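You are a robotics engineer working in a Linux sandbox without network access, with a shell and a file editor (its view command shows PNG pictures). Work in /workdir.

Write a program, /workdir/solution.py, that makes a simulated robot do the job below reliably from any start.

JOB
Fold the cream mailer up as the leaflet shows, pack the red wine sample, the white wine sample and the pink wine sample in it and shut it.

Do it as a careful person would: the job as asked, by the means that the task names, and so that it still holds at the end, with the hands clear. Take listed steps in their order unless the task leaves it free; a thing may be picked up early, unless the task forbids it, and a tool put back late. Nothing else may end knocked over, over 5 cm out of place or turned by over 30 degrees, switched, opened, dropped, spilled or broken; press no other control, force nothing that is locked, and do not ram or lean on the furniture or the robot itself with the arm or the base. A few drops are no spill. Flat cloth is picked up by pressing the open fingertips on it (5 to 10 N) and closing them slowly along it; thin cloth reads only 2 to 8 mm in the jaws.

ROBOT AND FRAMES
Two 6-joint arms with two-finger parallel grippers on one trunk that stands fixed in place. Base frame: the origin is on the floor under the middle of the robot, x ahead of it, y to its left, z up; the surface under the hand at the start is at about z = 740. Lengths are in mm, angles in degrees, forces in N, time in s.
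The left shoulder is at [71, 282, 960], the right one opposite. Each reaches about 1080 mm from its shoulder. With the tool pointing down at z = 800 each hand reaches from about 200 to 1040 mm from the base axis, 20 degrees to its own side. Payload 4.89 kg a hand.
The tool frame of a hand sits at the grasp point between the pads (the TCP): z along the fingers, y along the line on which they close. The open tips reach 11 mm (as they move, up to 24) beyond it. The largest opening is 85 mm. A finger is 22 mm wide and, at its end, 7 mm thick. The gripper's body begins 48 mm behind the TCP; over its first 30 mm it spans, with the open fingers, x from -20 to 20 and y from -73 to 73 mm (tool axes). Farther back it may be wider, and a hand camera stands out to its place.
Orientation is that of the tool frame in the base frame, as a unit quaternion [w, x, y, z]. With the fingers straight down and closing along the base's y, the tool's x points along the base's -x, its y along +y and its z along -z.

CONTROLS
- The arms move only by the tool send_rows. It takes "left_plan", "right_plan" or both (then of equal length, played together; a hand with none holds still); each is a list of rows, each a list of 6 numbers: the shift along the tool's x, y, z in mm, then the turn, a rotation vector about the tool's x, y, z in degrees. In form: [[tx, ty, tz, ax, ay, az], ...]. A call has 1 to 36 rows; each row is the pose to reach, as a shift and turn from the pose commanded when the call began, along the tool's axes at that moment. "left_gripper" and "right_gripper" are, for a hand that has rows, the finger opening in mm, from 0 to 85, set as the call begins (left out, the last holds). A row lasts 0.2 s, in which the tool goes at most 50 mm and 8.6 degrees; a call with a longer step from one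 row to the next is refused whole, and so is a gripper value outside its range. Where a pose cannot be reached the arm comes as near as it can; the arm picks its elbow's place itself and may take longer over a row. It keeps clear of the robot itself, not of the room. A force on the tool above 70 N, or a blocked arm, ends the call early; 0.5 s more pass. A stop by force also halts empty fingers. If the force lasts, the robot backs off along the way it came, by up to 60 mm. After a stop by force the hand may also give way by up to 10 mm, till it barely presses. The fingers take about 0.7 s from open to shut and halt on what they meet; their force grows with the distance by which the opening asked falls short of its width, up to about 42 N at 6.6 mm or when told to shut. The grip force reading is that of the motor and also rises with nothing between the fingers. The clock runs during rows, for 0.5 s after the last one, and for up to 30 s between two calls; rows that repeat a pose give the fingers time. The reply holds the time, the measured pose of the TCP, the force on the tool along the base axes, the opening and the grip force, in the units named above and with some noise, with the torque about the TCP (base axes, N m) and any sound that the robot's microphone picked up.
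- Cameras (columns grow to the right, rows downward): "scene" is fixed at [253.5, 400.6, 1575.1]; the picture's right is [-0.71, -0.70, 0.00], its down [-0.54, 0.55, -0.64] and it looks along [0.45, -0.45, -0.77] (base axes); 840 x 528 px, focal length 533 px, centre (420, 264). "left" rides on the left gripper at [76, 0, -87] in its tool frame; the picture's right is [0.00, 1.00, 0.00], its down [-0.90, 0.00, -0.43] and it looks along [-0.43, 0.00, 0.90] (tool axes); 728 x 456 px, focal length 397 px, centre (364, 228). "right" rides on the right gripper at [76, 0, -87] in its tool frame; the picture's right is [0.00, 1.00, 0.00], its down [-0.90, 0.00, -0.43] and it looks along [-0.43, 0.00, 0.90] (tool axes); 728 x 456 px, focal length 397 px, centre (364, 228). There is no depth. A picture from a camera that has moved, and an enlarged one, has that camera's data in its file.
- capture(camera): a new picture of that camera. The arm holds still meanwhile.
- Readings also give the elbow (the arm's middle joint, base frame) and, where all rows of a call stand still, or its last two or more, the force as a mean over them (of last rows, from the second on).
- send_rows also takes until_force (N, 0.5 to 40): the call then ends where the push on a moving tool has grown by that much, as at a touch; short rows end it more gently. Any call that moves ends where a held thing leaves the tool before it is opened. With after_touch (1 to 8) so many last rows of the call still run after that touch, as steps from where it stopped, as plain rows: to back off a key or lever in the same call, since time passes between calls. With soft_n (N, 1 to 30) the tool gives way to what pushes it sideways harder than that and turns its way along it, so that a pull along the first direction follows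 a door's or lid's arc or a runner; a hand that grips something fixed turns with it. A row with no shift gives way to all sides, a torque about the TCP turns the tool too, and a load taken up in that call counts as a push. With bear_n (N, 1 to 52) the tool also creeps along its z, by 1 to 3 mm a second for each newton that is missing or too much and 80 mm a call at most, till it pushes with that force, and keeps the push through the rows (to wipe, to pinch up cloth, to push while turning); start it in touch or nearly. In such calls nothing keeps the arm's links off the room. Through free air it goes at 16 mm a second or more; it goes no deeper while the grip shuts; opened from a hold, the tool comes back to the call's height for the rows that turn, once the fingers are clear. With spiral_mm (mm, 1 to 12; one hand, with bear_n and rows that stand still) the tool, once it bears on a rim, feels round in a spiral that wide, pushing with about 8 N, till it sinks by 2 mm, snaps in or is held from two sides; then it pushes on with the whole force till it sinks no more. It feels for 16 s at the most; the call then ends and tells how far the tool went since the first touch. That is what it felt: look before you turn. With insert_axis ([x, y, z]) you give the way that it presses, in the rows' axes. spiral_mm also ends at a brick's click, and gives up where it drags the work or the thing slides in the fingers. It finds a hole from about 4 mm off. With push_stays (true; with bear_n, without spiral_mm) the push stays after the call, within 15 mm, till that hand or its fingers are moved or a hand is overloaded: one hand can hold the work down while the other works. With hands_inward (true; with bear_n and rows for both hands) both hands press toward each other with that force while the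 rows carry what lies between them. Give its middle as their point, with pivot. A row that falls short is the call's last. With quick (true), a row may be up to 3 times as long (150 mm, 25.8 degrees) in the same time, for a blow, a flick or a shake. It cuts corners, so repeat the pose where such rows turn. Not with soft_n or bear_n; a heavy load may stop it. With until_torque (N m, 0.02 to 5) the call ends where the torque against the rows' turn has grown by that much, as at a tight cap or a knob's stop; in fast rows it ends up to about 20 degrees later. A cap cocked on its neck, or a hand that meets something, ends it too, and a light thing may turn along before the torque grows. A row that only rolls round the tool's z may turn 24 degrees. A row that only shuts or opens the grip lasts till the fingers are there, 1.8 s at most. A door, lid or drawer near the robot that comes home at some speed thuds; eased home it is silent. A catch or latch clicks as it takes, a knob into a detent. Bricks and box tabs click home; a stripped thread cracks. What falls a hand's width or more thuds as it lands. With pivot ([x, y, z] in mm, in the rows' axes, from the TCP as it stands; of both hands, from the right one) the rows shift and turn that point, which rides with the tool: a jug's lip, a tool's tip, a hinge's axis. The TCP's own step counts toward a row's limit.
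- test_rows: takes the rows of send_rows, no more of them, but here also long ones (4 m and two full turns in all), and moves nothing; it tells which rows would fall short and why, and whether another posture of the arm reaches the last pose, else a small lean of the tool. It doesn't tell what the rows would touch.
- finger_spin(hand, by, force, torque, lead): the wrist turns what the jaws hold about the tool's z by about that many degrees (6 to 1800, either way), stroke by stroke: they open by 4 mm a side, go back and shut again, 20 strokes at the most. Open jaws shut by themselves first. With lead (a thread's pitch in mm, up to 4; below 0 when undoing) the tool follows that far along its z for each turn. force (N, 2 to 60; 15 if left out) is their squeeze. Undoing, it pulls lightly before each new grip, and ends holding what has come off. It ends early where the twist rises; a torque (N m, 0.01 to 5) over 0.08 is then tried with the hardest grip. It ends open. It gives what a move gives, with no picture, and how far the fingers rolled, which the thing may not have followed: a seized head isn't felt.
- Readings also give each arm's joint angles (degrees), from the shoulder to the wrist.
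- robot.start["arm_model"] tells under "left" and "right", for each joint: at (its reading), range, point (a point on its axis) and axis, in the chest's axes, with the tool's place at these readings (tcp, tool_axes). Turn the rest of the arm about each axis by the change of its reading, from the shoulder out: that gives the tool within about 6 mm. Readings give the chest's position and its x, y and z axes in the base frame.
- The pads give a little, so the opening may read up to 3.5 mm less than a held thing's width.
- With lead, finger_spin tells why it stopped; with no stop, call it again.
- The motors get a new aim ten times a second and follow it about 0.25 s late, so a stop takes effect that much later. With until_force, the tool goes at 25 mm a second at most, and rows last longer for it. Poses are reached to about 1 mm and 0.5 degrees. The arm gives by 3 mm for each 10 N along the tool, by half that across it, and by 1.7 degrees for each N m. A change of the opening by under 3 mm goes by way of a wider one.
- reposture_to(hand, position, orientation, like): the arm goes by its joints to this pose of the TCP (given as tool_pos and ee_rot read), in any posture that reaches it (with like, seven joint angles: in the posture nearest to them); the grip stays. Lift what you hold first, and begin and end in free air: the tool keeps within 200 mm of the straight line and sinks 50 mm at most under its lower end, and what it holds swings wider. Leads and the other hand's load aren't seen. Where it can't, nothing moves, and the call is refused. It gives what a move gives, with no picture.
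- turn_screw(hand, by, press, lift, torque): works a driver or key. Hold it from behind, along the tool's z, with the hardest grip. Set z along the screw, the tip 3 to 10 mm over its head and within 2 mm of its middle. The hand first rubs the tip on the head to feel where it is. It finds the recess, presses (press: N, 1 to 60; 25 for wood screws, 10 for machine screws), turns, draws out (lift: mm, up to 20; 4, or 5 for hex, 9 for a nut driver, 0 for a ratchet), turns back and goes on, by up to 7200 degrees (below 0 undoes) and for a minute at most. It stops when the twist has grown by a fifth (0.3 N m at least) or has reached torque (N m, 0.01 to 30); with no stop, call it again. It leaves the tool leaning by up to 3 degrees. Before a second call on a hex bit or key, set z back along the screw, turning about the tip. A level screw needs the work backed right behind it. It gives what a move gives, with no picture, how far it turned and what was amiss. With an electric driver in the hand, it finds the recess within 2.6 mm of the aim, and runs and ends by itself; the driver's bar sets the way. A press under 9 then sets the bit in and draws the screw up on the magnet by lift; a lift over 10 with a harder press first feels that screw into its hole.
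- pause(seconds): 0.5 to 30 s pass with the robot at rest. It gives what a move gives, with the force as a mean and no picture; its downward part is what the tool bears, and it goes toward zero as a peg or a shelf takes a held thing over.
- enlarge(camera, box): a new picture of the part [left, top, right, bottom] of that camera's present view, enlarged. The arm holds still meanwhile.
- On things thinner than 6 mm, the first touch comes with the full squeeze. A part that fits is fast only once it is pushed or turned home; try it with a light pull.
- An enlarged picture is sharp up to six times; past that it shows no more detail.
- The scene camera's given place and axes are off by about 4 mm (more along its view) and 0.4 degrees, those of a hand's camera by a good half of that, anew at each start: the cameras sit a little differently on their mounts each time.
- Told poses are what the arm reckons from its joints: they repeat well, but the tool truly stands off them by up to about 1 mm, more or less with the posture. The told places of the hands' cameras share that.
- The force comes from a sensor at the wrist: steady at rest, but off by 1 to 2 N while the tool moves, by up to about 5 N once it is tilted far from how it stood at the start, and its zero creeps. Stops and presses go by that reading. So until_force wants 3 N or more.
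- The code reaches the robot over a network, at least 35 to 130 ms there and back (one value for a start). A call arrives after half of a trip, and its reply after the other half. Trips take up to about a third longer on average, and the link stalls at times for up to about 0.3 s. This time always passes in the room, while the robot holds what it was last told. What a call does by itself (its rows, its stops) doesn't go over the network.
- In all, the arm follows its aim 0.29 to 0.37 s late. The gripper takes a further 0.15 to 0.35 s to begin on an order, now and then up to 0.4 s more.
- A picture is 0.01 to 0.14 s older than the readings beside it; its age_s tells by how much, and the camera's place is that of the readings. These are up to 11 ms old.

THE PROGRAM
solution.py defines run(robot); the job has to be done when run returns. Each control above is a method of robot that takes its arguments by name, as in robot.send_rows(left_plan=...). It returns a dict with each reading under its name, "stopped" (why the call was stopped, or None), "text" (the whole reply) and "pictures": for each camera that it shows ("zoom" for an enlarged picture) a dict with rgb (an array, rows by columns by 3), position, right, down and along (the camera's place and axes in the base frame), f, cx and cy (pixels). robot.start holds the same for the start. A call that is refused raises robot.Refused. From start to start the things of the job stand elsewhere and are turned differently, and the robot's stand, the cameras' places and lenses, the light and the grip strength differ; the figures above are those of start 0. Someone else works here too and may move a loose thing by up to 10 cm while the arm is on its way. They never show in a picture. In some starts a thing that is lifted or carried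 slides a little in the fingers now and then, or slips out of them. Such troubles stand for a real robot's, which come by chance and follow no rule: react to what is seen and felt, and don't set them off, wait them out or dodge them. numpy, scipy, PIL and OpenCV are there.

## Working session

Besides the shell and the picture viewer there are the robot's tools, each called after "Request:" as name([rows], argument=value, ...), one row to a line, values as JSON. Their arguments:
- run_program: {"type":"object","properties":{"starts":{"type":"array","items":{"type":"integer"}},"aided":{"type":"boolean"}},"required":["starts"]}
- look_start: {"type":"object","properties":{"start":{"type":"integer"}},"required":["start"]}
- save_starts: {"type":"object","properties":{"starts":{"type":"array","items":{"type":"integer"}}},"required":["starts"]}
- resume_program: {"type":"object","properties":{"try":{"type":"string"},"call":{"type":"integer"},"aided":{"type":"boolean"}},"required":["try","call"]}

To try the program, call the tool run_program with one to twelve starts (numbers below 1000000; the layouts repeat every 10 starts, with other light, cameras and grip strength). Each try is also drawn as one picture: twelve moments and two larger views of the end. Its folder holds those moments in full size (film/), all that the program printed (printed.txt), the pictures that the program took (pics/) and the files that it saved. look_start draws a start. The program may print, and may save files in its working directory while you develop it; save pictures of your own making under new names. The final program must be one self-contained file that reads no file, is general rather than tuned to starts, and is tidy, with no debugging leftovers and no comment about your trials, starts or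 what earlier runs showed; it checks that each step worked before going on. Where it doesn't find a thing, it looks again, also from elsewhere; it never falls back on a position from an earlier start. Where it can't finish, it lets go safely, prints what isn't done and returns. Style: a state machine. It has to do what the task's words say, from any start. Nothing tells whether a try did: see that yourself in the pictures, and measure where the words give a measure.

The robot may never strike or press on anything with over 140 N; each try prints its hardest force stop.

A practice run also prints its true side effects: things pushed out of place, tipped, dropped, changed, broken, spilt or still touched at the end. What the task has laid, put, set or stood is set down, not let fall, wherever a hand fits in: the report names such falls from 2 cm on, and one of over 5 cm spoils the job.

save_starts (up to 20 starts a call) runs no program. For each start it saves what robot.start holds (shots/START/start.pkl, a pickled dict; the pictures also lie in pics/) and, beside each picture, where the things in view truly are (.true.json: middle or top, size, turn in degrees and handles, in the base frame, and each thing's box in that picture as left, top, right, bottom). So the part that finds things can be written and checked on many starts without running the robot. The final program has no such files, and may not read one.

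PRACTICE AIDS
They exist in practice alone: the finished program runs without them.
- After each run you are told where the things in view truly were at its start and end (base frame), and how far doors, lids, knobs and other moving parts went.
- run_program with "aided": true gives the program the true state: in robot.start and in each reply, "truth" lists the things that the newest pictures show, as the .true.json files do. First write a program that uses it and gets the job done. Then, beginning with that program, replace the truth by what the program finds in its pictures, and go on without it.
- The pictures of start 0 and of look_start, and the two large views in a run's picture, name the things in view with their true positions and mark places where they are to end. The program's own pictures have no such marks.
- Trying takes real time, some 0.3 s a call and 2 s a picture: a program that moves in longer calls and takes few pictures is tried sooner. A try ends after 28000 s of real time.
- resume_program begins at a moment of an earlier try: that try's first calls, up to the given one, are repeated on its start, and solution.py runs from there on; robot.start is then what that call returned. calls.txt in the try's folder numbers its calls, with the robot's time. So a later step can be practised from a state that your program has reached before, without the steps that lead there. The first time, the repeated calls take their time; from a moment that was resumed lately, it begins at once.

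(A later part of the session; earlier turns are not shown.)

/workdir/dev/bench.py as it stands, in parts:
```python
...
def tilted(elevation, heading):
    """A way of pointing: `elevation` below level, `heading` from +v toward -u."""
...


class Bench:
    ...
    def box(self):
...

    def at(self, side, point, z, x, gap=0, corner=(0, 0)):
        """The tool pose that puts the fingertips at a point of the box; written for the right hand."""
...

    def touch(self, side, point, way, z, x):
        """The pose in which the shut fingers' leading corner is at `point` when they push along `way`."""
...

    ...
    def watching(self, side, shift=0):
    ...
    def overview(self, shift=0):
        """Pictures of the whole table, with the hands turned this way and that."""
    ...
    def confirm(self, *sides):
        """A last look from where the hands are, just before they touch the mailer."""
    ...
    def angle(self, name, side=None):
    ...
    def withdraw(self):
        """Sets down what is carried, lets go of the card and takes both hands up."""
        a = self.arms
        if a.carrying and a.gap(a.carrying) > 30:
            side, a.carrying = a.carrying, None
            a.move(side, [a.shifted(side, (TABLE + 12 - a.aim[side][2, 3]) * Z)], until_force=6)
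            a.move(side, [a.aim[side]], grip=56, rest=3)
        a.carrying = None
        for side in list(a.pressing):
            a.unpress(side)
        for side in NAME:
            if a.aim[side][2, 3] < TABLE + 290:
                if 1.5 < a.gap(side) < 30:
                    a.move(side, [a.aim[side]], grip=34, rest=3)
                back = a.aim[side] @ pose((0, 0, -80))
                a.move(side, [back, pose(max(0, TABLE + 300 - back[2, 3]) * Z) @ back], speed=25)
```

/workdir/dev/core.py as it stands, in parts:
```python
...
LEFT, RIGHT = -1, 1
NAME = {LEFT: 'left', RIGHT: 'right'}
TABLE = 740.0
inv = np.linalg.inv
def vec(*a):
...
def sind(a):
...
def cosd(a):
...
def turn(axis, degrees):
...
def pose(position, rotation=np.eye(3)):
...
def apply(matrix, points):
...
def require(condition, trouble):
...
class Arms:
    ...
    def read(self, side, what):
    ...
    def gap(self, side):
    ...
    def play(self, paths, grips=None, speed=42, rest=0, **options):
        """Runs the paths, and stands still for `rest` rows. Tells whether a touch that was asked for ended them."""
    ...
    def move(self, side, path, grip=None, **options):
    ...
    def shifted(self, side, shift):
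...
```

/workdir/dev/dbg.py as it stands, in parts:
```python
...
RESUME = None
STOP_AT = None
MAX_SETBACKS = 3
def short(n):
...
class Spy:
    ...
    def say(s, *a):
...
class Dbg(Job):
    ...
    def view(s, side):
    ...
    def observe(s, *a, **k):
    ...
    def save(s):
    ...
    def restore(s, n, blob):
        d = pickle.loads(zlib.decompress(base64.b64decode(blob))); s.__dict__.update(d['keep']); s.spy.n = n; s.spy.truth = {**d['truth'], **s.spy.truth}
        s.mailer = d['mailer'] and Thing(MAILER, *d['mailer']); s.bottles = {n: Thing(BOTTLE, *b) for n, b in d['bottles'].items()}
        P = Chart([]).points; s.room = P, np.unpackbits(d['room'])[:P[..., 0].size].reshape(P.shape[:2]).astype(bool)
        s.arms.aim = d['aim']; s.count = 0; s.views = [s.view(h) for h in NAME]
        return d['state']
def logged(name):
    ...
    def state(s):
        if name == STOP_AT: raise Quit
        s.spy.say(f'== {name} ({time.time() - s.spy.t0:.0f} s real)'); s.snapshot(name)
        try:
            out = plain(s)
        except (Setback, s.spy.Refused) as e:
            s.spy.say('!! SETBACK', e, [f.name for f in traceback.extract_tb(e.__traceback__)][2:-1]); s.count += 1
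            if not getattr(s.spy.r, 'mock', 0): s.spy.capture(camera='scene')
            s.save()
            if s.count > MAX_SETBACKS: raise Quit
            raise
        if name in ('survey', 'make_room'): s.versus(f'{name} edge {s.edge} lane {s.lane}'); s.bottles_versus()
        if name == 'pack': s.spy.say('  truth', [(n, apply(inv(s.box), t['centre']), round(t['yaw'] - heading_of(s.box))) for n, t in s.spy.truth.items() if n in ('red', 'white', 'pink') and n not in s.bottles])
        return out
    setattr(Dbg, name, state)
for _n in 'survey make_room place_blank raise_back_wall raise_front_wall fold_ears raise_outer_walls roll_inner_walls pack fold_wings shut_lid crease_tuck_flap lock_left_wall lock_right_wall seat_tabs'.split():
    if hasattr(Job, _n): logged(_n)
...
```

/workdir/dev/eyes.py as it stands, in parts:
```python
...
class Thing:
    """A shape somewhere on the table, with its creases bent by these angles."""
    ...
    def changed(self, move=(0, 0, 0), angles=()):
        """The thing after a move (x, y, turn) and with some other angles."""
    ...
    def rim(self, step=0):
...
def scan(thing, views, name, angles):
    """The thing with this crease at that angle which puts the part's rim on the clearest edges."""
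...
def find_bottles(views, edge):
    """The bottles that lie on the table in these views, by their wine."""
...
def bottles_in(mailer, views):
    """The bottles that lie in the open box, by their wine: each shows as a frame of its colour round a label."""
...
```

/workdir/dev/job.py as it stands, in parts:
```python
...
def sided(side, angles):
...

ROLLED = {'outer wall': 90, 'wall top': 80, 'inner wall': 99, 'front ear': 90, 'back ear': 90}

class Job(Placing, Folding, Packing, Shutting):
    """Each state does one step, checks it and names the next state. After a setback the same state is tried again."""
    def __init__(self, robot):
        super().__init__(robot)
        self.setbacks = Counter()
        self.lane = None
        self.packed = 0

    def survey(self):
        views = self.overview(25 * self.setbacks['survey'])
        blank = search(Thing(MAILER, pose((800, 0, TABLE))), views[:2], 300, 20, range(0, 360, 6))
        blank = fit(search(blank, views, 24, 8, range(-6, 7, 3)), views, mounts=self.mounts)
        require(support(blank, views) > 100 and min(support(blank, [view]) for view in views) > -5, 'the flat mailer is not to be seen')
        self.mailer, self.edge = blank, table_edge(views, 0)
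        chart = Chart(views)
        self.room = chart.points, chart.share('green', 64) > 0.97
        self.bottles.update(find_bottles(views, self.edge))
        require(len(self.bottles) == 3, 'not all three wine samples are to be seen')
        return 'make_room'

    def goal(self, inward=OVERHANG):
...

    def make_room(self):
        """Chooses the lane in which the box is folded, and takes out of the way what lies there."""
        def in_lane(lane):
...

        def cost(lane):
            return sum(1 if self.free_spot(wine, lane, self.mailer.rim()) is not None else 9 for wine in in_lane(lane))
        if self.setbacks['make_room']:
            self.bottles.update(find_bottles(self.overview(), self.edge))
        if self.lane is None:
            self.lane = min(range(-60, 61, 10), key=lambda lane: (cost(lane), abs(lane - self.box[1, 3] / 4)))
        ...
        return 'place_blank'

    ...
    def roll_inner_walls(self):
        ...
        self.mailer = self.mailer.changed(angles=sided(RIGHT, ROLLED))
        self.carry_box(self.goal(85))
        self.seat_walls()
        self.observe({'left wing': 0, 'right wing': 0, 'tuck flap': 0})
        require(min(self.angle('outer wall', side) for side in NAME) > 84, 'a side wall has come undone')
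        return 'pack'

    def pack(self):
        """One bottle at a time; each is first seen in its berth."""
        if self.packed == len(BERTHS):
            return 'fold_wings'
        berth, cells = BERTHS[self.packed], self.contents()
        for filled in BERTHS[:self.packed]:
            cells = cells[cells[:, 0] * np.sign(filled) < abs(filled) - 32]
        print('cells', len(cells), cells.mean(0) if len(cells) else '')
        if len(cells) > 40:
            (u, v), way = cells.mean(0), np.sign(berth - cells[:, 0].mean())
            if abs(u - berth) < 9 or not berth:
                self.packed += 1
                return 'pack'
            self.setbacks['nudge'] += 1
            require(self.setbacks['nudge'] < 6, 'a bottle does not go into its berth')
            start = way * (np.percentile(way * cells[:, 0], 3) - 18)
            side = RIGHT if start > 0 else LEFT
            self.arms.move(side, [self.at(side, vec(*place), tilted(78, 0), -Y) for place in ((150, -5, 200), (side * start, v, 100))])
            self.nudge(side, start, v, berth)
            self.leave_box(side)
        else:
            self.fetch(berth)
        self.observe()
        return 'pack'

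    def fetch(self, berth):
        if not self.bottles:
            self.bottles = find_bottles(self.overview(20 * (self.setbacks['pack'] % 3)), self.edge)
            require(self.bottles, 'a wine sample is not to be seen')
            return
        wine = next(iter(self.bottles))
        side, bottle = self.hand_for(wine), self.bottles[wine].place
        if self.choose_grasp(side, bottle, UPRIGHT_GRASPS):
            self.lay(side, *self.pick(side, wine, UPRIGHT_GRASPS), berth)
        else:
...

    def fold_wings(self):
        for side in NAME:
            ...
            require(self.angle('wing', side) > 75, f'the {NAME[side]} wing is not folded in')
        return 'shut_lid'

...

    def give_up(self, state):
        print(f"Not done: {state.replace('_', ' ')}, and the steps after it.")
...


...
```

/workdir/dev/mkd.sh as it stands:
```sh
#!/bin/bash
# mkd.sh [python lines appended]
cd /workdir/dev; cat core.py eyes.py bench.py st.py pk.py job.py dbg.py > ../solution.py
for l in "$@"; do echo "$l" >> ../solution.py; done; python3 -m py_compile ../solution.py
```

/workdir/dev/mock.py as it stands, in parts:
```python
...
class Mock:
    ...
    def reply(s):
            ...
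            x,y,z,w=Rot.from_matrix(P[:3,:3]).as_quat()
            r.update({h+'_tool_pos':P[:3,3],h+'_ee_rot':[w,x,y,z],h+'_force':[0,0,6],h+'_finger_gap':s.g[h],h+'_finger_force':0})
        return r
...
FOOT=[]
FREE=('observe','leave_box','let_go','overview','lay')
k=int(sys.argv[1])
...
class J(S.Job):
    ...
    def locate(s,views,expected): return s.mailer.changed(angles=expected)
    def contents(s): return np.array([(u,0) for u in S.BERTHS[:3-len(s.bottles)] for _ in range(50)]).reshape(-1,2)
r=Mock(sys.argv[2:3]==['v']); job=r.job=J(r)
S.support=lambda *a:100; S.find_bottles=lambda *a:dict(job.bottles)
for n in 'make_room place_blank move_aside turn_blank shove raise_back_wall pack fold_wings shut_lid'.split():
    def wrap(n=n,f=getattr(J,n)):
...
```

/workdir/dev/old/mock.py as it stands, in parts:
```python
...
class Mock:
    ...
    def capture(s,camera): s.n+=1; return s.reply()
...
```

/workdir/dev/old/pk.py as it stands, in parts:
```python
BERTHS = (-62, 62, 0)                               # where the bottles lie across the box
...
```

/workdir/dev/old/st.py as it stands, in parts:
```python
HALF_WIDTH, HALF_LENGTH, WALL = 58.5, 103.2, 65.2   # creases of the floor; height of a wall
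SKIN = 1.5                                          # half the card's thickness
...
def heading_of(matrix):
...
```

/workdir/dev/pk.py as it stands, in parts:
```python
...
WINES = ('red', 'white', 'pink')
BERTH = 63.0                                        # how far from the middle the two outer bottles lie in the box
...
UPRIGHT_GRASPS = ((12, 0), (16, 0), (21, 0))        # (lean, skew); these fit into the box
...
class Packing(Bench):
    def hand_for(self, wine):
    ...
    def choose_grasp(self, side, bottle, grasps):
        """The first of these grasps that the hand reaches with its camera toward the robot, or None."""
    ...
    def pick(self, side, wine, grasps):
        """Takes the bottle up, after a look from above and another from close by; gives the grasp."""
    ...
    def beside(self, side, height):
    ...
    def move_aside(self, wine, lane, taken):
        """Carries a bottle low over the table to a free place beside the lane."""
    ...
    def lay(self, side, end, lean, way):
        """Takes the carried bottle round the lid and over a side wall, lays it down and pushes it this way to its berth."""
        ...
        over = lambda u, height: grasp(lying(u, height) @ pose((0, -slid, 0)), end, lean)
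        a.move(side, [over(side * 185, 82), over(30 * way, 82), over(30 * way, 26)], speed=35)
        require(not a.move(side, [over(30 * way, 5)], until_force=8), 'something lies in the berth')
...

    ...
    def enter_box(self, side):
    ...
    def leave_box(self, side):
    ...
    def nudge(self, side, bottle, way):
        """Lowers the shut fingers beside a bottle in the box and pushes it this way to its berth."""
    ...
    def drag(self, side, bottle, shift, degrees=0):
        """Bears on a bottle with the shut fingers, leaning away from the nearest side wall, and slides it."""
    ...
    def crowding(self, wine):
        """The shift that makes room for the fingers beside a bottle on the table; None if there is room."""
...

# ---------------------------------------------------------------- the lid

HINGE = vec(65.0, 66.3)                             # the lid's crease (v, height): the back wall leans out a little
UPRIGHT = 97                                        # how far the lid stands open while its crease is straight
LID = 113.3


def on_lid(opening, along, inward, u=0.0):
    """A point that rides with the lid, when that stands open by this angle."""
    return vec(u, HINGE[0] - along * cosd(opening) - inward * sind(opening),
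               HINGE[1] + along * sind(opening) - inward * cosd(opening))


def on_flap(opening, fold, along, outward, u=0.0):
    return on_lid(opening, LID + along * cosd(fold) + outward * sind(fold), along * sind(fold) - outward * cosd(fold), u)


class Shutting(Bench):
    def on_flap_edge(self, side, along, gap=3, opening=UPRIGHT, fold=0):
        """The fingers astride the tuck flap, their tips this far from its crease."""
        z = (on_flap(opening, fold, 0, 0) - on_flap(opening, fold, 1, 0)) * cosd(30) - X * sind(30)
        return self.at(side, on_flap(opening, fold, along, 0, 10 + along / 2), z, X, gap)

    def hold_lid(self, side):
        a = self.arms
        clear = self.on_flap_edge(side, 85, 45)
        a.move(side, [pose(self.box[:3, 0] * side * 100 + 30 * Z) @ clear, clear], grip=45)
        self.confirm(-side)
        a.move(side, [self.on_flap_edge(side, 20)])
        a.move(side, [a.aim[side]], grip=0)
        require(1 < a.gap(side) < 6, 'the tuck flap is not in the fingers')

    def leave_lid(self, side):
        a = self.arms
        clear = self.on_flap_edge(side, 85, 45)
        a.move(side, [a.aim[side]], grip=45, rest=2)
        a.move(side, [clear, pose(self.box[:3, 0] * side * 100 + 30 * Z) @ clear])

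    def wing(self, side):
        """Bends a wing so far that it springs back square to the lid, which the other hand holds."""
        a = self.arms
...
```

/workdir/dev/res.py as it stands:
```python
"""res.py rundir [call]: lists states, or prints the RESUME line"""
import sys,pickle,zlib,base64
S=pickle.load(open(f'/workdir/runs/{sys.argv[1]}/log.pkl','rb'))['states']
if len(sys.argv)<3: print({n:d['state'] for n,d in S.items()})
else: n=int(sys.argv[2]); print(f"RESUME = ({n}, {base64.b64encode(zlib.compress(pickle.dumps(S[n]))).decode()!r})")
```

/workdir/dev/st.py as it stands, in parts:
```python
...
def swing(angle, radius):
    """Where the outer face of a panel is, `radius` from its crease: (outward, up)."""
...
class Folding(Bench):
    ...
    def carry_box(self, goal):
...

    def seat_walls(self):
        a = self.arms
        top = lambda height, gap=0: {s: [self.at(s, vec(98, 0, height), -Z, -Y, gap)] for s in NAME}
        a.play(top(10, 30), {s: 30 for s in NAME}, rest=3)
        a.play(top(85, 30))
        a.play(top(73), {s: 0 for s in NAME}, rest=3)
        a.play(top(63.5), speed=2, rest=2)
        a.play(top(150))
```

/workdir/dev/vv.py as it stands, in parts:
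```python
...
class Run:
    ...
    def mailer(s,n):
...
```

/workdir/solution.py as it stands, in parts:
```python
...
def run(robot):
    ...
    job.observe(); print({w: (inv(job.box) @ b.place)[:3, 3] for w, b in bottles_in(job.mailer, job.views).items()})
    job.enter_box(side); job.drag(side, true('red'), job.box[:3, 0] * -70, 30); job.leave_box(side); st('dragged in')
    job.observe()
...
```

```bash
cd /workdir/dev; python3 - <<'E'
s=open('pk.py').read()
a=s.index("# ---------------------------------------------------------------- the lid")
s=s[:a]+'''# ---------------------------------------------------------------- the lid

LID = 113.3
TUCKED = 102                                        # the flap is bent this far on its way into the box


class Shutting(Bench):
    def opening(self):
        """How far the lid stands open."""
        return 180 - self.angle('back wall') - self.angle('lid')

    def on_lid(self, opening, along, inward, u=0.0):
        """A point that rides with the lid, when that stands open by this angle."""
        lean = self.angle('back wall')
        return vec(u, HALF_WIDTH + WALL * cosd(lean) - along * cosd(opening) - inward * sind(opening),
                   SKIN + WALL * sind(lean) + along * sind(opening) - inward * cosd(opening))

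    def on_flap(self, opening, fold, along, outward, u=0.0):
        return self.on_lid(opening, LID + along * cosd(fold) + outward * sind(fold), along * sind(fold) - outward * cosd(fold), u)

    def on_flap_edge(self, side, along, gap=3, give=0, fold=0):
        """The fingers astride the tuck flap, their tips this far from its crease."""
        point = lambda *where: self.on_flap(self.opening() - give, fold, *where)
        return self.at(side, point(along, 0, 10 + along / 2), (point(0, 0) - point(1, 0)) * cosd(30) - X * sind(30), X, gap)

    def hold_lid(self, side):
        a = self.arms
        clear = self.on_flap_edge(side, 85, 45)
        a.move(side, [pose(self.box[:3, 0] * side * 100 + 30 * Z) @ clear, clear], grip=45)
        self.confirm(-side)
        a.move(side, [self.on_flap_edge(side, 20)])
        a.move(side, [a.aim[side]], grip=0)
        require(1 < a.gap(side) < 6, 'the tuck flap is not in the fingers')

    def leave_lid(self, side):
        a = self.arms
        clear = self.on_flap_edge(side, 85, 45)
        a.move(side, [a.aim[side]], grip=45, rest=2)
        a.move(side, [clear, pose(self.box[:3, 0] * side * 100 + 30 * Z) @ clear])

    def wing(self, side):
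        """Bends a wing so far that it springs back square to the lid, which the other hand holds."""
        a = self.arms

        def push(angle, radius=43, along=68):
            out, inward = swing(angle, radius) - (0, SKIN)
            heading = 90 + np.interp(angle, (0, 60, 150), (12, 0, -18))
            return self.touch(side, self.on_lid(self.opening(), along, inward, 92 + out), vec(-sind(angle), -cosd(angle), 0),
                              tilted(35, heading), -Y)
        self.hold_lid(-side)
        a.move(side, [push(-20, 150, 120), push(-20, 100), push(-20)], grip=0)
        a.move(side, [push(t) for t in [*range(0, 161, 10), 168]], speed=12, rest=1)
        a.move(side, [push(t) for t in (150, 125, 100, 75)] + [push(70, 90), self.at(side, vec(250, -20, 200), tilted(50, 90), -Y)], speed=25)
        self.leave_lid(-side)

    def backstop(self, room=1.0, u=25, height=48):
        """The right fingertips behind the back wall."""
        return self.touch(RIGHT, vec(u, HALF_WIDTH + 2 + 48 * cosd(self.angle('back wall')) + room, height), -Y, tilted(30, 115), -Y)

    def back_box(self):
        self.arms.move(RIGHT, [self.backstop(25, 190, 90), self.backstop(14)], grip=0)
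        self.arms.move(RIGHT, [self.backstop()], speed=6)

    def crease_flap(self):
        """Bends the tuck flap forward, while the other hand keeps the box from sliding back."""
        a = self.arms
        hold = lambda fold, give, along=20, gap=3: self.on_flap_edge(LEFT, along, gap, give, fold)
        self.hold_lid(LEFT)
        self.back_box()
        a.move(LEFT, [hold(t, min(t, 7)) for t in range(5, 96, 5)], speed=20, rest=1)
        a.move(LEFT, [hold(t, (t - 48) / 6.5) for t in (85, 72, 60, 50)], speed=20)
        a.move(LEFT, [a.aim[LEFT]], grip=35, rest=2)
        a.play({LEFT: [hold(50, 0, 95, 35), pose(self.box[:3, 0] * -100 + 30 * Z) @ hold(50, 0, 95, 35)],
                RIGHT: [self.backstop(14), self.backstop(25, 190, 90), self.backstop(25, 220, 200)]})

    def before_flap(self, opening, fold, along, room=0):
        """The left fingertips on the outside of the flap."""
        point = lambda *where: self.on_flap(opening, fold, *where)
        z = tilted(min(opening + 15, 85), 0) * cosd(20) - X * sind(20)
        return self.touch(LEFT, point(along, SKIN + room, -22), point(0, 0) - point(0, 1), z, X)

    def on_top(self, opening, room=0):
        return self.touch(RIGHT, self.on_lid(opening, 75, -SKIN - room, 20), -Z, tilted(55, 100), -Y)

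    def tuck_flap_in(self):
        """Leads the lid down by its flap till that is behind the front wall; the right hand then holds the lid there."""
        a, flap = self.arms, self.before_flap
        opening, fold = self.opening(), self.angle('tuck flap')
        a.move(LEFT, [flap(opening, fold, 48, 70)], grip=0)
        self.confirm(RIGHT)
        self.back_box()
        a.move(LEFT, [flap(opening, fold, 48, 14)])
        a.move(LEFT, [flap(opening - 17 * share, fold + (TUCKED - fold) * share, 48 - 11 * share) for share in np.linspace(0.04, 1, 6)],
               speed=12, rest=1)
        a.move(LEFT, [flap(t, TUCKED, 37) for t in np.linspace(opening - 17, 25, 12)[1:]], speed=8, rest=1)
        a.move(RIGHT, [self.backstop(15, 40, 120), self.on_top(24, 25)], speed=25)
        a.move(RIGHT, [self.on_top(20)], speed=6)
        a.move(LEFT, [flap(25, TUCKED, 30, 35), flap(25, TUCKED, 0, 110)], speed=15)

    def flap_is_inside(self):
        """Whether the left hand, looking from the front, sees the flap of the lowered lid behind the front wall."""
        self.arms.move(LEFT, [self.watching(LEFT)], rest=1)
        lowered = self.mailer.changed(angles={'lid': 160 - self.angle('back wall')})
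        return scan(lowered, [self.view(LEFT)], 'tuck flap', range(40, 105, 3)).angles['tuck flap'] > 75

    def press_lid(self):
        a = self.arms
        a.move(RIGHT, [self.on_top(t) for t in (15, 10, 5, 2, -1)], speed=5, rest=2)
        a.move(RIGHT, [a.shifted(RIGHT, 100 * Z)], speed=20)
'''
open('pk.py','w').write(s)

s=open('job.py').read()
s=s.replace("'wall top': 80, 'inner wall': 99","'wall top': 88, 'inner wall': 92")
s=s.replace("""        self.setbacks = Counter()
        self.lane = None
        self.packed = 0
""","""        self.visits = Counter()
        self.lane = None
        self.berths = []
""")
s=s.replace("25 * self.setbacks['survey']","25 * ((self.visits['survey'] - 1) % 3)")
s=s.replace("""        if self.setbacks['make_room']:
            self.bottles.update(find_bottles(self.overview(), self.edge))
""","""        self.find_missing(WINES)
""")
s=s.replace("""    def make_room(self):""","""    def find_missing(self, wines):
        """Looks over the table for bottles whose place isn't known; failing that, from elsewhere."""
        for shift in (0, 40, -30):
            if set(wines) <= set(self.bottles):
                return
            self.bottles.update(find_bottles(self.overview(shift), self.edge))
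        require(set(wines) <= set(self.bottles), 'a wine sample is not to be seen')

    def make_room(self):""")
s=s.replace("""        require(len(self.bottles) == 3, 'not all three wine samples are to be seen')
""","")
a=s.index("        self.carry_box(self.goal(85))"); b=s.index("    def fold_wings")
s=s[:a]+'''        self.carry_box(self.goal(85))
        return 'seat_tabs'

    def seat_tabs(self):
        self.seat_walls()
        self.observe({'left wing': 0, 'right wing': 0, 'tuck flap': 0})
        require(min(self.angle('outer wall', side) for side in NAME) > 84, 'a side wall has come undone')
        return 'fetch_bottle'

    def next_berth(self):
        """To which side of the box the next bottle goes: the first away from where the second comes in, the last in the middle."""
        if self.berths:
            return -sum(self.berths)
        return -self.hand_for(WINES[1]) if WINES[1] in self.bottles else RIGHT

    def fetch_bottle(self):
        wine = WINES[len(self.berths)]
        if wine in bottles_in(self.mailer, self.views):
            return 'stow_bottle'
        self.find_missing([wine])
        side, bottle, shift = self.hand_for(wine), self.bottles[wine].place, self.crowding(wine)
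        if shift is not None:
            self.arms.move(side, [self.beside(side, 300)])
            self.drag(side, self.bottles.pop(wine).place, shift)
            self.arms.move(side, [self.beside(side, 300)])
        elif self.choose_grasp(side, bottle, UPRIGHT_GRASPS):
            self.lay(side, *self.pick(side, wine, UPRIGHT_GRASPS), self.next_berth())
        else:
            self.move_aside(wine, self.box[1, 3], self.mailer.rim())
        self.observe()
        return 'fetch_bottle'

    def stow_bottle(self):
        """Sees that the bottle leaves room for the next ones, the wings and the flap, and pushes it there if not."""
        wine = WINES[len(self.berths)]
        seen = bottles_in(self.mailer, self.views).get(wine)
        if not seen:
            return 'fetch_bottle'
        lying = inv(self.box) @ seen.place
        u, v, skew = *lying[:2, 3], (heading_of(lying) + 90) % 180 - 90
        way = -sum(self.berths) if self.berths else int(np.copysign(1, u))
        side = RIGHT if u < 0 else LEFT
        if v < -4 or abs(skew) > 25 or way * u < 15 * abs(way):
            self.enter_box(side)
            self.drag(side, seen.place, self.box[:3, :3] @ vec(40 * way - u, 4 - v, 0), np.clip(-skew, -35, 35))
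        elif way and (abs(u) < BERTH - 8 or abs(skew) > 12):
            self.enter_box(side)
            self.nudge(side, seen.place, way)
        else:
            self.berths.append(way)
            return 'fetch_bottle' if len(self.berths) < len(WINES) else 'fold_wings'
        self.leave_box(side)
        self.observe()
        return 'stow_bottle'

'''+s[b:]
a=s.index("        return 'shut_lid'"); b=s.index("    def give_up")
s=s[:a]+'''        return 'fold_tuck_flap'

    def fold_tuck_flap(self):
        if self.angle('tuck flap') < 30:
            self.crease_flap()
            self.observe({'tuck flap': 48})
        require(self.angle('tuck flap') > 30, 'the tuck flap is not folded')
        return 'shut_lid'

    def shut_lid(self):
        self.tuck_flap_in()
        require(self.flap_is_inside(), 'the tuck flap is not behind the front wall')
        self.press_lid()
        self.observe({'lid': 180 - self.angle('back wall'), 'tuck flap': 82})
        require(self.opening() < 6, 'the lid does not stay shut')
        return None

    def run(self, state='survey'):
        recover = False
        while state:
            self.visits[state] += 1
            if self.visits[state] > (20 if 'bottle' in state else 6):
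                return self.give_up(state)
            try:
                if recover:
                    self.withdraw()
                    if state != 'survey':
                        self.observe()
                state, recover = getattr(self, state)(), False
            except (Setback, self.arms.robot.Refused) as setback:
                print(f'{state}: {setback}')
                recover = True
        print('The mailer is folded, packed and shut.')

'''+s[b:]
open('job.py','w').write(s)

s=open('st.py').read()
a=s.index("    def seat_walls")
s=s[:a]+'''    def seat_walls(self):
        """Lets go of the side walls and presses their tops down, till the tabs are home."""
        a = self.arms
        top = lambda height, gap=0: {s: [self.at(s, vec(98, 0, height), -Z, -Y, gap)] for s in NAME}
        if a.gap(LEFT) > 5:
            a.play(top(10, 30), {s: 30 for s in NAME}, rest=3)
        a.play(top(85, 30))
        a.play(top(72), {s: 0 for s in NAME}, rest=3)
        a.play(top(55), speed=2, rest=2)
        require(min(a.read(s, 'force')[2] for s in NAME) > 12, 'the side walls were not felt under the fingers')
        a.play(top(72), speed=6)
        a.play(top(150))
'''
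open('st.py','w').write(s)

s=open('bench.py').read()
s=s.replace("a.move(side, [back, pose(max(0, TABLE + 300 - back[2, 3]) * Z) @ back], speed=25)",
"a.move(side, [back, pose((min(0, 820 - back[0, 3]), 0, max(0, TABLE + 300 - back[2, 3]))) @ back], speed=25)")
open('bench.py','w').write(s)

s=open('dbg.py').read()
s=s.replace("pack fold_wings shut_lid crease_tuck_flap lock_left_wall lock_right_wall seat_tabs","fetch_bottle stow_bottle fold_wings shut_lid fold_tuck_flap seat_tabs")
s=s.replace("if name == 'pack': s.spy.say(","if name == 'stow_bottle': s.spy.say('  seen', [(w, (inv(s.box) @ b.place)[:2, 3], round(heading_of(inv(s.box) @ b.place))) for w, b in bottles_in(s.mailer, s.views).items()])\n        if name == 'stow_bottle': s.spy.say(")
s=s.replace("s.count = 0; s.views","s.visits = Counter(); s.count = 0; s.views")
s=s.replace("MAX_SETBACKS = 3","MAX_SETBACKS = 6")
open('dbg.py','w').write(s)
E
cat > x2.py <<'E'
def run(robot):
    job = Dbg(robot); a = job.arms; s = job.spy
    aim = dict(a.aim); job.restore(*RESUME); a.aim = aim; s.n = 227
    def st(tag):
        s.capture(camera='scene'); T = s.truth
        print(tag, 'box', np.array(T['base']['centre']), T['base']['yaw'], [(n, apply(inv(job.box), t['centre']), round(t['yaw'] - heading_of(job.box))) for n, t in T.items() if n in WINES])
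    def true(w):
        t = s.truth[w]; return pose((*t['centre'][:2], t['centre'][2] - 8.5), turn(Z, t['yaw']))
    a.play({h: [a.shifted(h, 80 * Z)] for h in NAME})
    job.mailer = job.mailer.changed(angles={f'{n} {k}': v for n in NAME.values() for k, v in (('wall top', 88), ('inner wall', 92))})
    job.observe(); st('begin')
    plain = Dbg.stow_bottle; done = []
    def stow(self):
        if not done:
            done.append(1); side = LEFT; st('laid')
            job.enter_box(side); job.drag(side, true('red'), -job.box[:3, 0] * 60 * np.sign(apply(inv(job.box), true('red')[:3, 3])[0]), 35); job.leave_box(side); job.observe(); st('dragged in')
        return plain(self)
    Dbg.stow_bottle = stow
    try: job.run('fetch_bottle')
    except Quit: pass
    finally: job.save()
E
./mkd.sh "$(python3 res.py 029_start9 201)" "$(cat x2.py)"
```

```text
  File "<stdin>", line 130
    """Looks over the table for bottles whose place isn't known; failing that, from elsewhere."""
                                                       ^
SyntaxError: unterminated string literal (detected at line 130)
```

Request:
resume_program(try="030_start9", call=227, aided=true)

```text
start 9: the program crashed; ended at 418 s after 7 calls; force stops 0; side effects: none; picture: runs/032_start9/film.png
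truly, at the start (base frame, mm): cream mailer middle [836.0, 54.0, 741.0], turned 55.0 degrees; red wine sample middle [878.0, 386.0, 748.0], turned 83.0 degrees; cream mailer inside top [832.0, 56.0, 743.0], turned 55.0 degrees; white wine sample middle [773.0, 548.0, 748.0], turned 139.0 degrees; pink wine sample middle [780.0, -266.0, 748.0], turned 85.0 degrees; cream mailer tuck flap middle [617.0, 206.0, 741.0], turned to -0.0 degrees (shut 90.0, open 0.0); cream mailer right lid wing middle [753.0, 253.0, 741.0], turned to 0.0 degrees (shut 90.0, open 0.0); cream mailer lid middle [687.0, 157.0, 741.0], turned to -0.0 degrees (shut 90.0, open 0.0); cream mailer right back ear middle [834.0, 209.0, 741.0], turned to 0.0 degrees (shut 90.0, open 0.0); cream mailer back wall middle [761.0, 106.0, 741.0], turned to -0.0 degrees (shut 90.0, open 0.0); cream mailer left lid wing middle [621.0, 62.0, 741.0], turned to 0.0 degrees (shut 90.0, open 0.0); cream mailer left inner wall middle [718.0, -116.0, 741.0], turned to 0.0 degrees (shut 90.0, open 0.0); cream mailer left back ear middle [690.0, 2.0, 741.0], turned to 0.0 degrees (shut 90.0, open 0.0); cream mailer left wall top middle [738.0, -87.0, 741.0], turned to 0.0 degrees (shut 90.0, open 0.0); cream mailer left outer wall middle [758.0, -58.0, 741.0], turned to -0.0 degrees (shut 90.0, open 0.0); cream mailer right outer wall middle [913.0, 166.0, 741.0], turned to -0.0 degrees (shut 90.0, open 0.0)
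truly, at the end (base frame, mm): cream mailer middle [696.0, 9.0, 741.0], turned -90.0 degrees; red wine sample middle [878.0, 386.0, 748.0], turned 83.0 degrees; cream mailer inside top [700.0, 9.0, 743.0], turned -90.0 degrees; white wine sample middle [773.0, 548.0, 748.0], turned 139.0 degrees; pink wine sample middle [782.0, -371.0, 748.0], turned 90.0 degrees; cream mailer left lid wing middle [769.0, 125.0, 863.0], turned to 0.1 degrees (shut 90.0, open 0.0); cream mailer right lid wing middle [767.0, -107.0, 863.0], turned to 1.2 degrees (shut 90.0, open 0.0); cream mailer tuck flap middle [779.0, 9.0, 948.0], turned to -0.0 degrees (shut 90.0, open 0.0); cream mailer left wall top middle [696.0, 110.0, 807.0], turned to 87.2 degrees (shut 90.0, open 0.0); cream mailer right wall top middle [695.0, -91.0, 807.0], turned to 87.9 degrees (shut 90.0, open 0.0); cream mailer lid middle [768.0, 9.0, 863.0], turned to -1.6 degrees (shut 90.0, open 0.0); cream mailer left front ear middle [661.0, 110.0, 775.0], turned to 89.5 degrees (shut 90.0, open 0.0); cream mailer right front ear middle [660.0, -91.0, 775.0], turned to 89.5 degrees (shut 90.0, open 0.0); cream mailer left outer wall middle [696.0, 113.0, 774.0], turned to 89.5 degrees (shut 90.0, open 0.0); cream mailer right outer wall middle [695.0, -94.0, 774.0], turned to 89.5 degrees (shut 90.0, open 0.0); cream mailer left inner wall middle [696.0, 106.0, 775.0], turned to 92.2 degrees (shut 90.0, open 0.0)
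truly, parts that move: cream mailer tuck flap turns from 90 (shut) to 0 (open) degrees: -0 at the start, -0 to -0 on the way, -0 at the end; cream mailer right lid wing turns from 90 (shut) to 0 (open) degrees: 0 at the start, 0 to 1.2 on the way, 1.2 at the end; cream mailer lid turns from 90 (shut) to 0 (open) degrees: -0 at the start, -1.6 to -0 on the way, -1.6 at the end; cream mailer right back ear turns from 90 (shut) to 0 (open) degrees: 0 at the start, 0 to 0 on the way, 0 at the end; cream mailer back wall turns from 90 (shut) to 0 (open) degrees: -0 at the start, -0 to -0 on the way, -0 at the end; cream mailer left lid wing turns from 90 (shut) to 0 (open) degrees: 0 at the start, 0 to 0.1 on the way, 0.1 at the end; cream mailer left inner wall turns from 90 (shut) to 0 (open) degrees: 0 at the start, 0 to 92.2 on the way, 92.2 at the end; cream mailer left back ear turns from 90 (shut) to 0 (open) degrees: 0 at the start, 0 to 0 on the way, 0 at the end
begin box [696.   9. 741.] -90.0 [('red', array([-378.8,  183.2,    8. ]), 173), ('white', array([-540.3,   77.6,    8. ]), 229), ('pink', array([378.6,  90.3,   8. ]), 180)]
Traceback (most recent call last):
  File "solution.py", line 1453, in run
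    plain = Dbg.stow_bottle; done = []
            ^^^^^^^^^^^^^^^
AttributeError: type object 'Dbg' has no attribute 'stow_bottle'
```

```bash
cd /workdir/dev; python3 - <<'E'
s=open('pk.py').read()
open('pk.py','w').write(s[:s.index("# ---------------------------------------------------------------- the lid")].rstrip()+'\n')
s=open('st.py').read()
open('st.py','w').write(s[:s.index("    def seat_walls")])
s=open('job.py').read()
open('/tmp/job_head.py','w').write(s[:s.index("        self.carry_box(self.goal(85))")])
E
cat >> st.py <<'E'
    def seat_walls(self):
        """Lets go of the side walls and presses their tops down, till the tabs are home."""
        a = self.arms
        top = lambda height, gap=0: {s: [self.at(s, vec(98, 0, height), -Z, -Y, gap)] for s in NAME}
        if a.gap(LEFT) > 5:
            a.play(top(10, 30), {s: 30 for s in NAME}, rest=3)
        a.play(top(85, 30))
        a.play(top(72), {s: 0 for s in NAME}, rest=3)
        a.play(top(55), speed=2, rest=2)
        require(min(a.read(s, 'force')[2] for s in NAME) > 12, 'the side walls were not felt under the fingers')
        a.play(top(72), speed=6)
        a.play(top(150))
E
cat > lid.py <<'E'


# ---------------------------------------------------------------- the lid

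LID = 113.3
TUCKED = 102                                        # the flap is bent this far on its way into the box


class Shutting(Bench):
    def opening(self):
        """How far the lid stands open."""
        return 180 - self.angle('back wall') - self.angle('lid')

    def on_lid(self, opening, along, inward, u=0.0):
        """A point that rides with the lid, when that stands open by this angle."""
        lean = self.angle('back wall')
        return vec(u, HALF_WIDTH + WALL * cosd(lean) - along * cosd(opening) - inward * sind(opening),
                   SKIN + WALL * sind(lean) + along * sind(opening) - inward * cosd(opening))

    def on_flap(self, opening, fold, along, outward, u=0.0):
        return self.on_lid(opening, LID + along * cosd(fold) + outward * sind(fold), along * sind(fold) - outward * cosd(fold), u)

    def on_flap_edge(self, side, along, gap=3, give=0, fold=0):
        """The fingers astride the tuck flap, their tips this far from its crease."""
        point = lambda *where: self.on_flap(self.opening() - give, fold, *where)
        return self.at(side, point(along, 0, 10 + along / 2), (point(0, 0) - point(1, 0)) * cosd(30) - X * sind(30), X, gap)

    def off_lid(self, side, fold=0):
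        """The way from over the tuck flap out to the side."""
        clear = self.on_flap_edge(side, 90, 45, 0, fold)
        return [clear, pose(self.box[:3, 0] * side * 100 + 30 * Z) @ clear]

    def hold_lid(self, side):
        a = self.arms
        a.move(side, self.off_lid(side)[::-1], grip=45)
        self.confirm(-side)
        a.move(side, [self.on_flap_edge(side, 20)])
        a.move(side, [a.aim[side]], grip=0)
        require(1 < a.gap(side) < 6, 'the tuck flap is not in the fingers')

    def wing(self, side):
        """Bends a wing so far that it springs back square to the lid, which the other hand holds."""
        a = self.arms

        def push(angle, radius=43, along=68):
            out, inward = swing(angle, radius) - (0, SKIN)
            heading = 90 + np.interp(angle, (0, 60, 150), (12, 0, -18))
            return self.touch(side, self.on_lid(self.opening(), along, inward, 92 + out), vec(-sind(angle), -cosd(angle), 0),
                              tilted(35, heading), -Y)
        self.hold_lid(-side)
        a.move(side, [push(-20, 150, 120), push(-20, 100), push(-20)], grip=0)
        a.move(side, [push(t) for t in [*range(0, 161, 10), 168]], speed=12, rest=1)
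        a.move(side, [push(t) for t in (150, 125, 100, 75)] + [push(70, 90), self.at(side, vec(250, -20, 200), tilted(50, 90), -Y)], speed=25)
        a.move(-side, [a.aim[-side]], grip=45, rest=2)
        a.move(-side, self.off_lid(-side))

    def backstop(self, room=1.0, u=25, height=48):
        """The right fingertips behind the back wall."""
        return self.touch(RIGHT, vec(u, HALF_WIDTH + 2 + 48 * cosd(self.angle('back wall')) + room, height), -Y, tilted(30, 115), -Y)

    def back_box(self):
        self.arms.move(RIGHT, [self.backstop(25, 190, 90), self.backstop(14)], grip=0)
        self.arms.move(RIGHT, [self.backstop()], speed=6)

    def crease_flap(self):
        """Bends the tuck flap forward, while the other hand keeps the box from sliding back."""
        a = self.arms
        hold = lambda fold, give: self.on_flap_edge(LEFT, 20, 3, give, fold)
        self.hold_lid(LEFT)
        self.back_box()
        a.move(LEFT, [hold(t, min(t, 7)) for t in range(5, 96, 5)], speed=20, rest=1)
        a.move(LEFT, [hold(t, (t - 48) / 6.5) for t in (85, 72, 60, 50)], speed=20)
        a.move(LEFT, [a.aim[LEFT]], grip=35, rest=2)
        a.play({LEFT: self.off_lid(LEFT, 50), RIGHT: [self.backstop(14), self.backstop(25, 190, 90)]})

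    def before_flap(self, opening, fold, along, room=0):
        """The left fingertips on the outside of the flap."""
        point = lambda *where: self.on_flap(opening, fold, *where)
        z = tilted(min(opening + 15, 85), 0) * cosd(20) - X * sind(20)
        return self.touch(LEFT, point(along, SKIN + room, -22), point(0, 0) - point(0, 1), z, X)

    def on_top(self, opening, room=0):
        return self.touch(RIGHT, self.on_lid(opening, 75, -SKIN - room, 20), -Z, tilted(55, 100), -Y)

    def tuck_flap_in(self):
        """Leads the lid down by its flap till that is behind the front wall; the right hand then holds the lid there."""
        a, flap = self.arms, self.before_flap
        opening, fold = self.opening(), self.angle('tuck flap')
        a.move(LEFT, [flap(opening, fold, 48, 70)], grip=0)
        self.confirm(RIGHT)
        self.back_box()
        a.move(LEFT, [flap(opening, fold, 48, 14)])
        a.move(LEFT, [flap(opening - 17 * share, fold + (TUCKED - fold) * share, 48 - 11 * share) for share in np.linspace(0.04, 1, 6)],
               speed=12, rest=1)
        a.move(LEFT, [flap(t, TUCKED, 37) for t in np.linspace(opening - 17, 25, 12)[1:]], speed=8, rest=1)
        a.move(RIGHT, [self.backstop(15, 40, 120), self.on_top(24, 25)], speed=25)
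        a.move(RIGHT, [self.on_top(20)], speed=6)
        a.move(LEFT, [flap(25, TUCKED, 30, 35), flap(25, TUCKED, 0, 110)], speed=15)

    def flap_is_inside(self):
        """Whether the left hand sees the flap of the lowered lid behind the front wall."""
        self.arms.move(LEFT, [self.watching(LEFT)], rest=1)
        lowered = self.mailer.changed(angles={'lid': 160 - self.angle('back wall')})
        return scan(lowered, [self.view(LEFT)], 'tuck flap', range(40, 105, 3)).angles['tuck flap'] > 75

    def press_lid(self):
        a = self.arms
        a.move(RIGHT, [self.on_top(t) for t in (15, 10, 5, 2, -1)], speed=5, rest=2)
        a.move(RIGHT, [a.shifted(RIGHT, 100 * Z)], speed=20)
E
cp /tmp/job_head.py job.py; cat >> job.py <<'E'
        self.carry_box(self.goal(85))
        return 'seat_tabs'

    def seat_tabs(self):
        self.seat_walls()
        self.observe({'left wing': 0, 'right wing': 0, 'tuck flap': 0})
        require(min(self.angle('outer wall', side) for side in NAME) > 84, 'a side wall has come undone')
        return 'fetch_bottle'

    def next_berth(self):
        """To which side of the box the next bottle goes: the first away from where the second comes in, the last in the middle."""
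        if self.berths:
            return -sum(self.berths)
        return -self.hand_for(WINES[1]) if WINES[1] in self.bottles else RIGHT

    def fetch_bottle(self):
        wine = WINES[len(self.berths)]
        if wine in bottles_in(self.mailer, self.views):
            return 'stow_bottle'
        self.find_missing([wine])
        side, bottle, shift = self.hand_for(wine), self.bottles[wine].place, self.crowding(wine)
        if shift is not None:
            self.arms.move(side, [self.beside(side, 300)])
            self.drag(side, self.bottles.pop(wine).place, shift)
            self.arms.move(side, [self.beside(side, 300)])
        elif self.choose_grasp(side, bottle, UPRIGHT_GRASPS):
            self.lay(side, *self.pick(side, wine, UPRIGHT_GRASPS), self.next_berth())
        else:
            self.move_aside(wine, self.box[1, 3], self.mailer.rim())
        self.observe()
        return 'fetch_bottle'

    def stow_bottle(self):
        """Sees that the bottle leaves room for the next ones, the wings and the flap, and pushes it there if not."""
        seen = bottles_in(self.mailer, self.views).get(WINES[len(self.berths)])
        if not seen:
            return 'fetch_bottle'
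        lying = inv(self.box) @ seen.place
        u, v, skew = *lying[:2, 3], (heading_of(lying) + 90) % 180 - 90
        way = -sum(self.berths) if self.berths else int(np.copysign(1, u))
        side = RIGHT if u < 0 else LEFT
        if v < -4 or abs(skew) > 25 or way * u < 15 * abs(way):
            self.enter_box(side)
            self.drag(side, seen.place, self.box[:3, :3] @ vec(40 * way - u, 4 - v, 0), np.clip(-skew, -35, 35))
        elif way and (abs(u) < BERTH - 8 or abs(skew) > 12):
            self.enter_box(side)
            self.nudge(side, seen.place, way)
        else:
            self.berths.append(way)
            return 'fetch_bottle' if len(self.berths) < len(WINES) else 'fold_wings'
        self.leave_box(side)
        self.observe()
        return 'stow_bottle'

    def fold_wings(self):
        for side in NAME:
            if self.angle('wing', side) < 75:
                self.wing(side)
                self.observe(sided(side, {'wing': 87}))
            require(self.angle('wing', side) > 75, f'the {NAME[side]} wing is not folded in')
        return 'fold_tuck_flap'

    def fold_tuck_flap(self):
        if self.angle('tuck flap') < 30:
            self.crease_flap()
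            self.observe({'tuck flap': 48})
        require(self.angle('tuck flap') > 30, 'the tuck flap is not folded')
        return 'shut_lid'

    def shut_lid(self):
        self.tuck_flap_in()
        require(self.flap_is_inside(), 'the tuck flap is not behind the front wall')
        self.press_lid()
        self.observe({'lid': 180 - self.angle('back wall'), 'tuck flap': 82})
        require(self.opening() < 6, 'the lid does not stay shut')
        return None

    def run(self, state='survey'):
        recover = False
        while state:
            self.visits[state] += 1
            if self.visits[state] > (20 if 'bottle' in state else 6):
                return self.give_up(state)
            try:
                if recover:
                    self.withdraw()
                    if state != 'survey':
                        self.observe()
                state, recover = getattr(self, state)(), False
            except (Setback, self.arms.robot.Refused) as setback:
                print(f'{state}: {setback}')
                recover = True
        print('The mailer is folded, packed and shut.')

    def give_up(self, state):
        print(f"Not done: {state.replace('_', ' ')}, and the steps after it.")
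        try:
            self.withdraw()
        except (Setback, self.arms.robot.Refused) as setback:
            print(f'The hands are not clear: {setback}')


def run(robot):
    Job(robot).run()
E
cat > ed.py <<'E'
def rep(f, *pairs):
    s = open('/workdir/dev/' + f).read()
    for a, b in zip(pairs[::2], pairs[1::2]):
        assert s.count(a) == 1, (f, s.count(a), a)
        s = s.replace(a, b)
    open('/workdir/dev/' + f, 'w').write(s)
E
python3 - <<'E'
from ed import rep
rep('job.py',"'wall top': 80, 'inner wall': 99","'wall top': 88, 'inner wall': 92",
'''        self.setbacks = Counter()
        self.lane = None
        self.packed = 0
''','''        self.visits = Counter()
        self.lane = None
        self.berths = []
''',"25 * self.setbacks['survey']","25 * ((self.visits['survey'] - 1) % 3)",
'''        if self.setbacks['make_room']:
            self.bottles.update(find_bottles(self.overview(), self.edge))
''','''        self.find_missing(WINES)
''','    def make_room(self):','''    def find_missing(self, wines):
        """Looks over the table for bottles whose place isn't known; failing that, from elsewhere."""
        for shift in (0, 40, -30):
            if set(wines) <= set(self.bottles):
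                return
            self.bottles.update(find_bottles(self.overview(shift), self.edge))
        require(set(wines) <= set(self.bottles), 'a wine sample is not to be seen')

    def make_room(self):''',"        require(len(self.bottles) == 3, 'not all three wine samples are to be seen')\n","")
rep('bench.py',"pose(max(0, TABLE + 300 - back[2, 3]) * Z) @ back]","pose((min(0, 820 - back[0, 3]), 0, max(0, TABLE + 300 - back[2, 3]))) @ back]")
rep('dbg.py',"pack fold_wings shut_lid crease_tuck_flap lock_left_wall lock_right_wall seat_tabs","fetch_bottle stow_bottle fold_wings shut_lid fold_tuck_flap seat_tabs",
"if name == 'pack': s.spy.say(","if name == 'stow_bottle': s.spy.say('  seen', [(w, (inv(s.box) @ b.place)[:2, 3], round(heading_of(inv(s.box) @ b.place))) for w, b in bottles_in(s.mailer, s.views).items()])\n        if name == 'stow_bottle': s.spy.say(",
"s.count = 0; s.views","s.visits = Counter(); s.count = 0; s.views","MAX_SETBACKS = 3","MAX_SETBACKS = 6")
rep('mkd.sh','pk.py job.py','pk.py lid.py job.py')
rep('mock.py',"    def contents(s): return np.array([(u,0) for u in S.BERTHS[:3-len(s.bottles)] for _ in range(50)]).reshape(-1,2)\n",
"    inside={}\n    def lay(s,side,end,lean,way):\n        super().lay(side,end,lean,way); s.inside[S.WINES[len(s.berths)]]=S.Thing(S.BOTTLE,s.box@S.pose((63*way,4,3)))\n",
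"S.support=lambda *a:100;","S.bottles_in=lambda *a:job.inside; S.scan=lambda t,v,n,A:t.changed(angles={n:90}); S.support=lambda *a:100;",
"raise_back_wall pack fold_wings","raise_back_wall fold_wings","h+'_force':[0,0,6]","h+'_force':[0,0,16]",
"FREE=('observe','leave_box','let_go','overview','lay')","FREE=('observe','leave_box','let_go','overview','lay','back_box','flap_is_inside')")
E
./mkd.sh && python3 mock.py 9 2>&1 | tail -32 | cut -c1-170
```

```text
move_aside pink [ 780. -372.] lane 10
  #20 t=33 feel_table right 6rows D=767 q5=90 q6=44 dq=0 gg=137 aa=155 tab=-7 arm=111 q3=40 bot=214  <<<<
turn_blank -145.0  lane 10
turn_blank -62.70270270270271  lane 10
  #151 t=313 lay left 1rows D=625 q5=85 q6=26 dq=2 gg=185 aa=107 tab=9 arm=123 q3=80 bot=278 l-riw@0=6 <<<<
  #154 t=316 lay left 3rows D=626 q5=85 q6=26 dq=1 gg=172 aa=106 tab=10 arm=123 q3=80 bot=276 l-riw@0=4 <<<<
  #172 t=342 lay left 1rows D=591 q5=86 q6=21 dq=2 gg=226 aa=167 tab=9 arm=123 q3=88 bot=337 l-liw@0=6 <<<<
  #175 t=346 lay left 3rows D=592 q5=86 q6=21 dq=1 gg=216 aa=166 tab=10 arm=123 q3=88 bot=335 l-liw@0=4 <<<<
  #221 t=429 back_box right 3rows D=742 q5=36 q6=24 dq=1 gg=96 aa=146 tab=23 arm=75 q3=52 r-bw@2=2 <<<<
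  #229 t=448 back_box right 3rows D=742 q5=36 q6=24 dq=1 gg=128 aa=143 tab=23 arm=75 q3=52 r-bw@2=2 <<<<
The mailer is folded, packed and shut.
layout 9 lane 10 time 473 calls 239
```

```bash
cd /workdir/dev; sed -i 's/30 \* way/26 * way/g' pk.py; ./mkd.sh "$(python3 res.py 029_start9 201)" "$(cat x2.py)"
```

```text
(no output)
```

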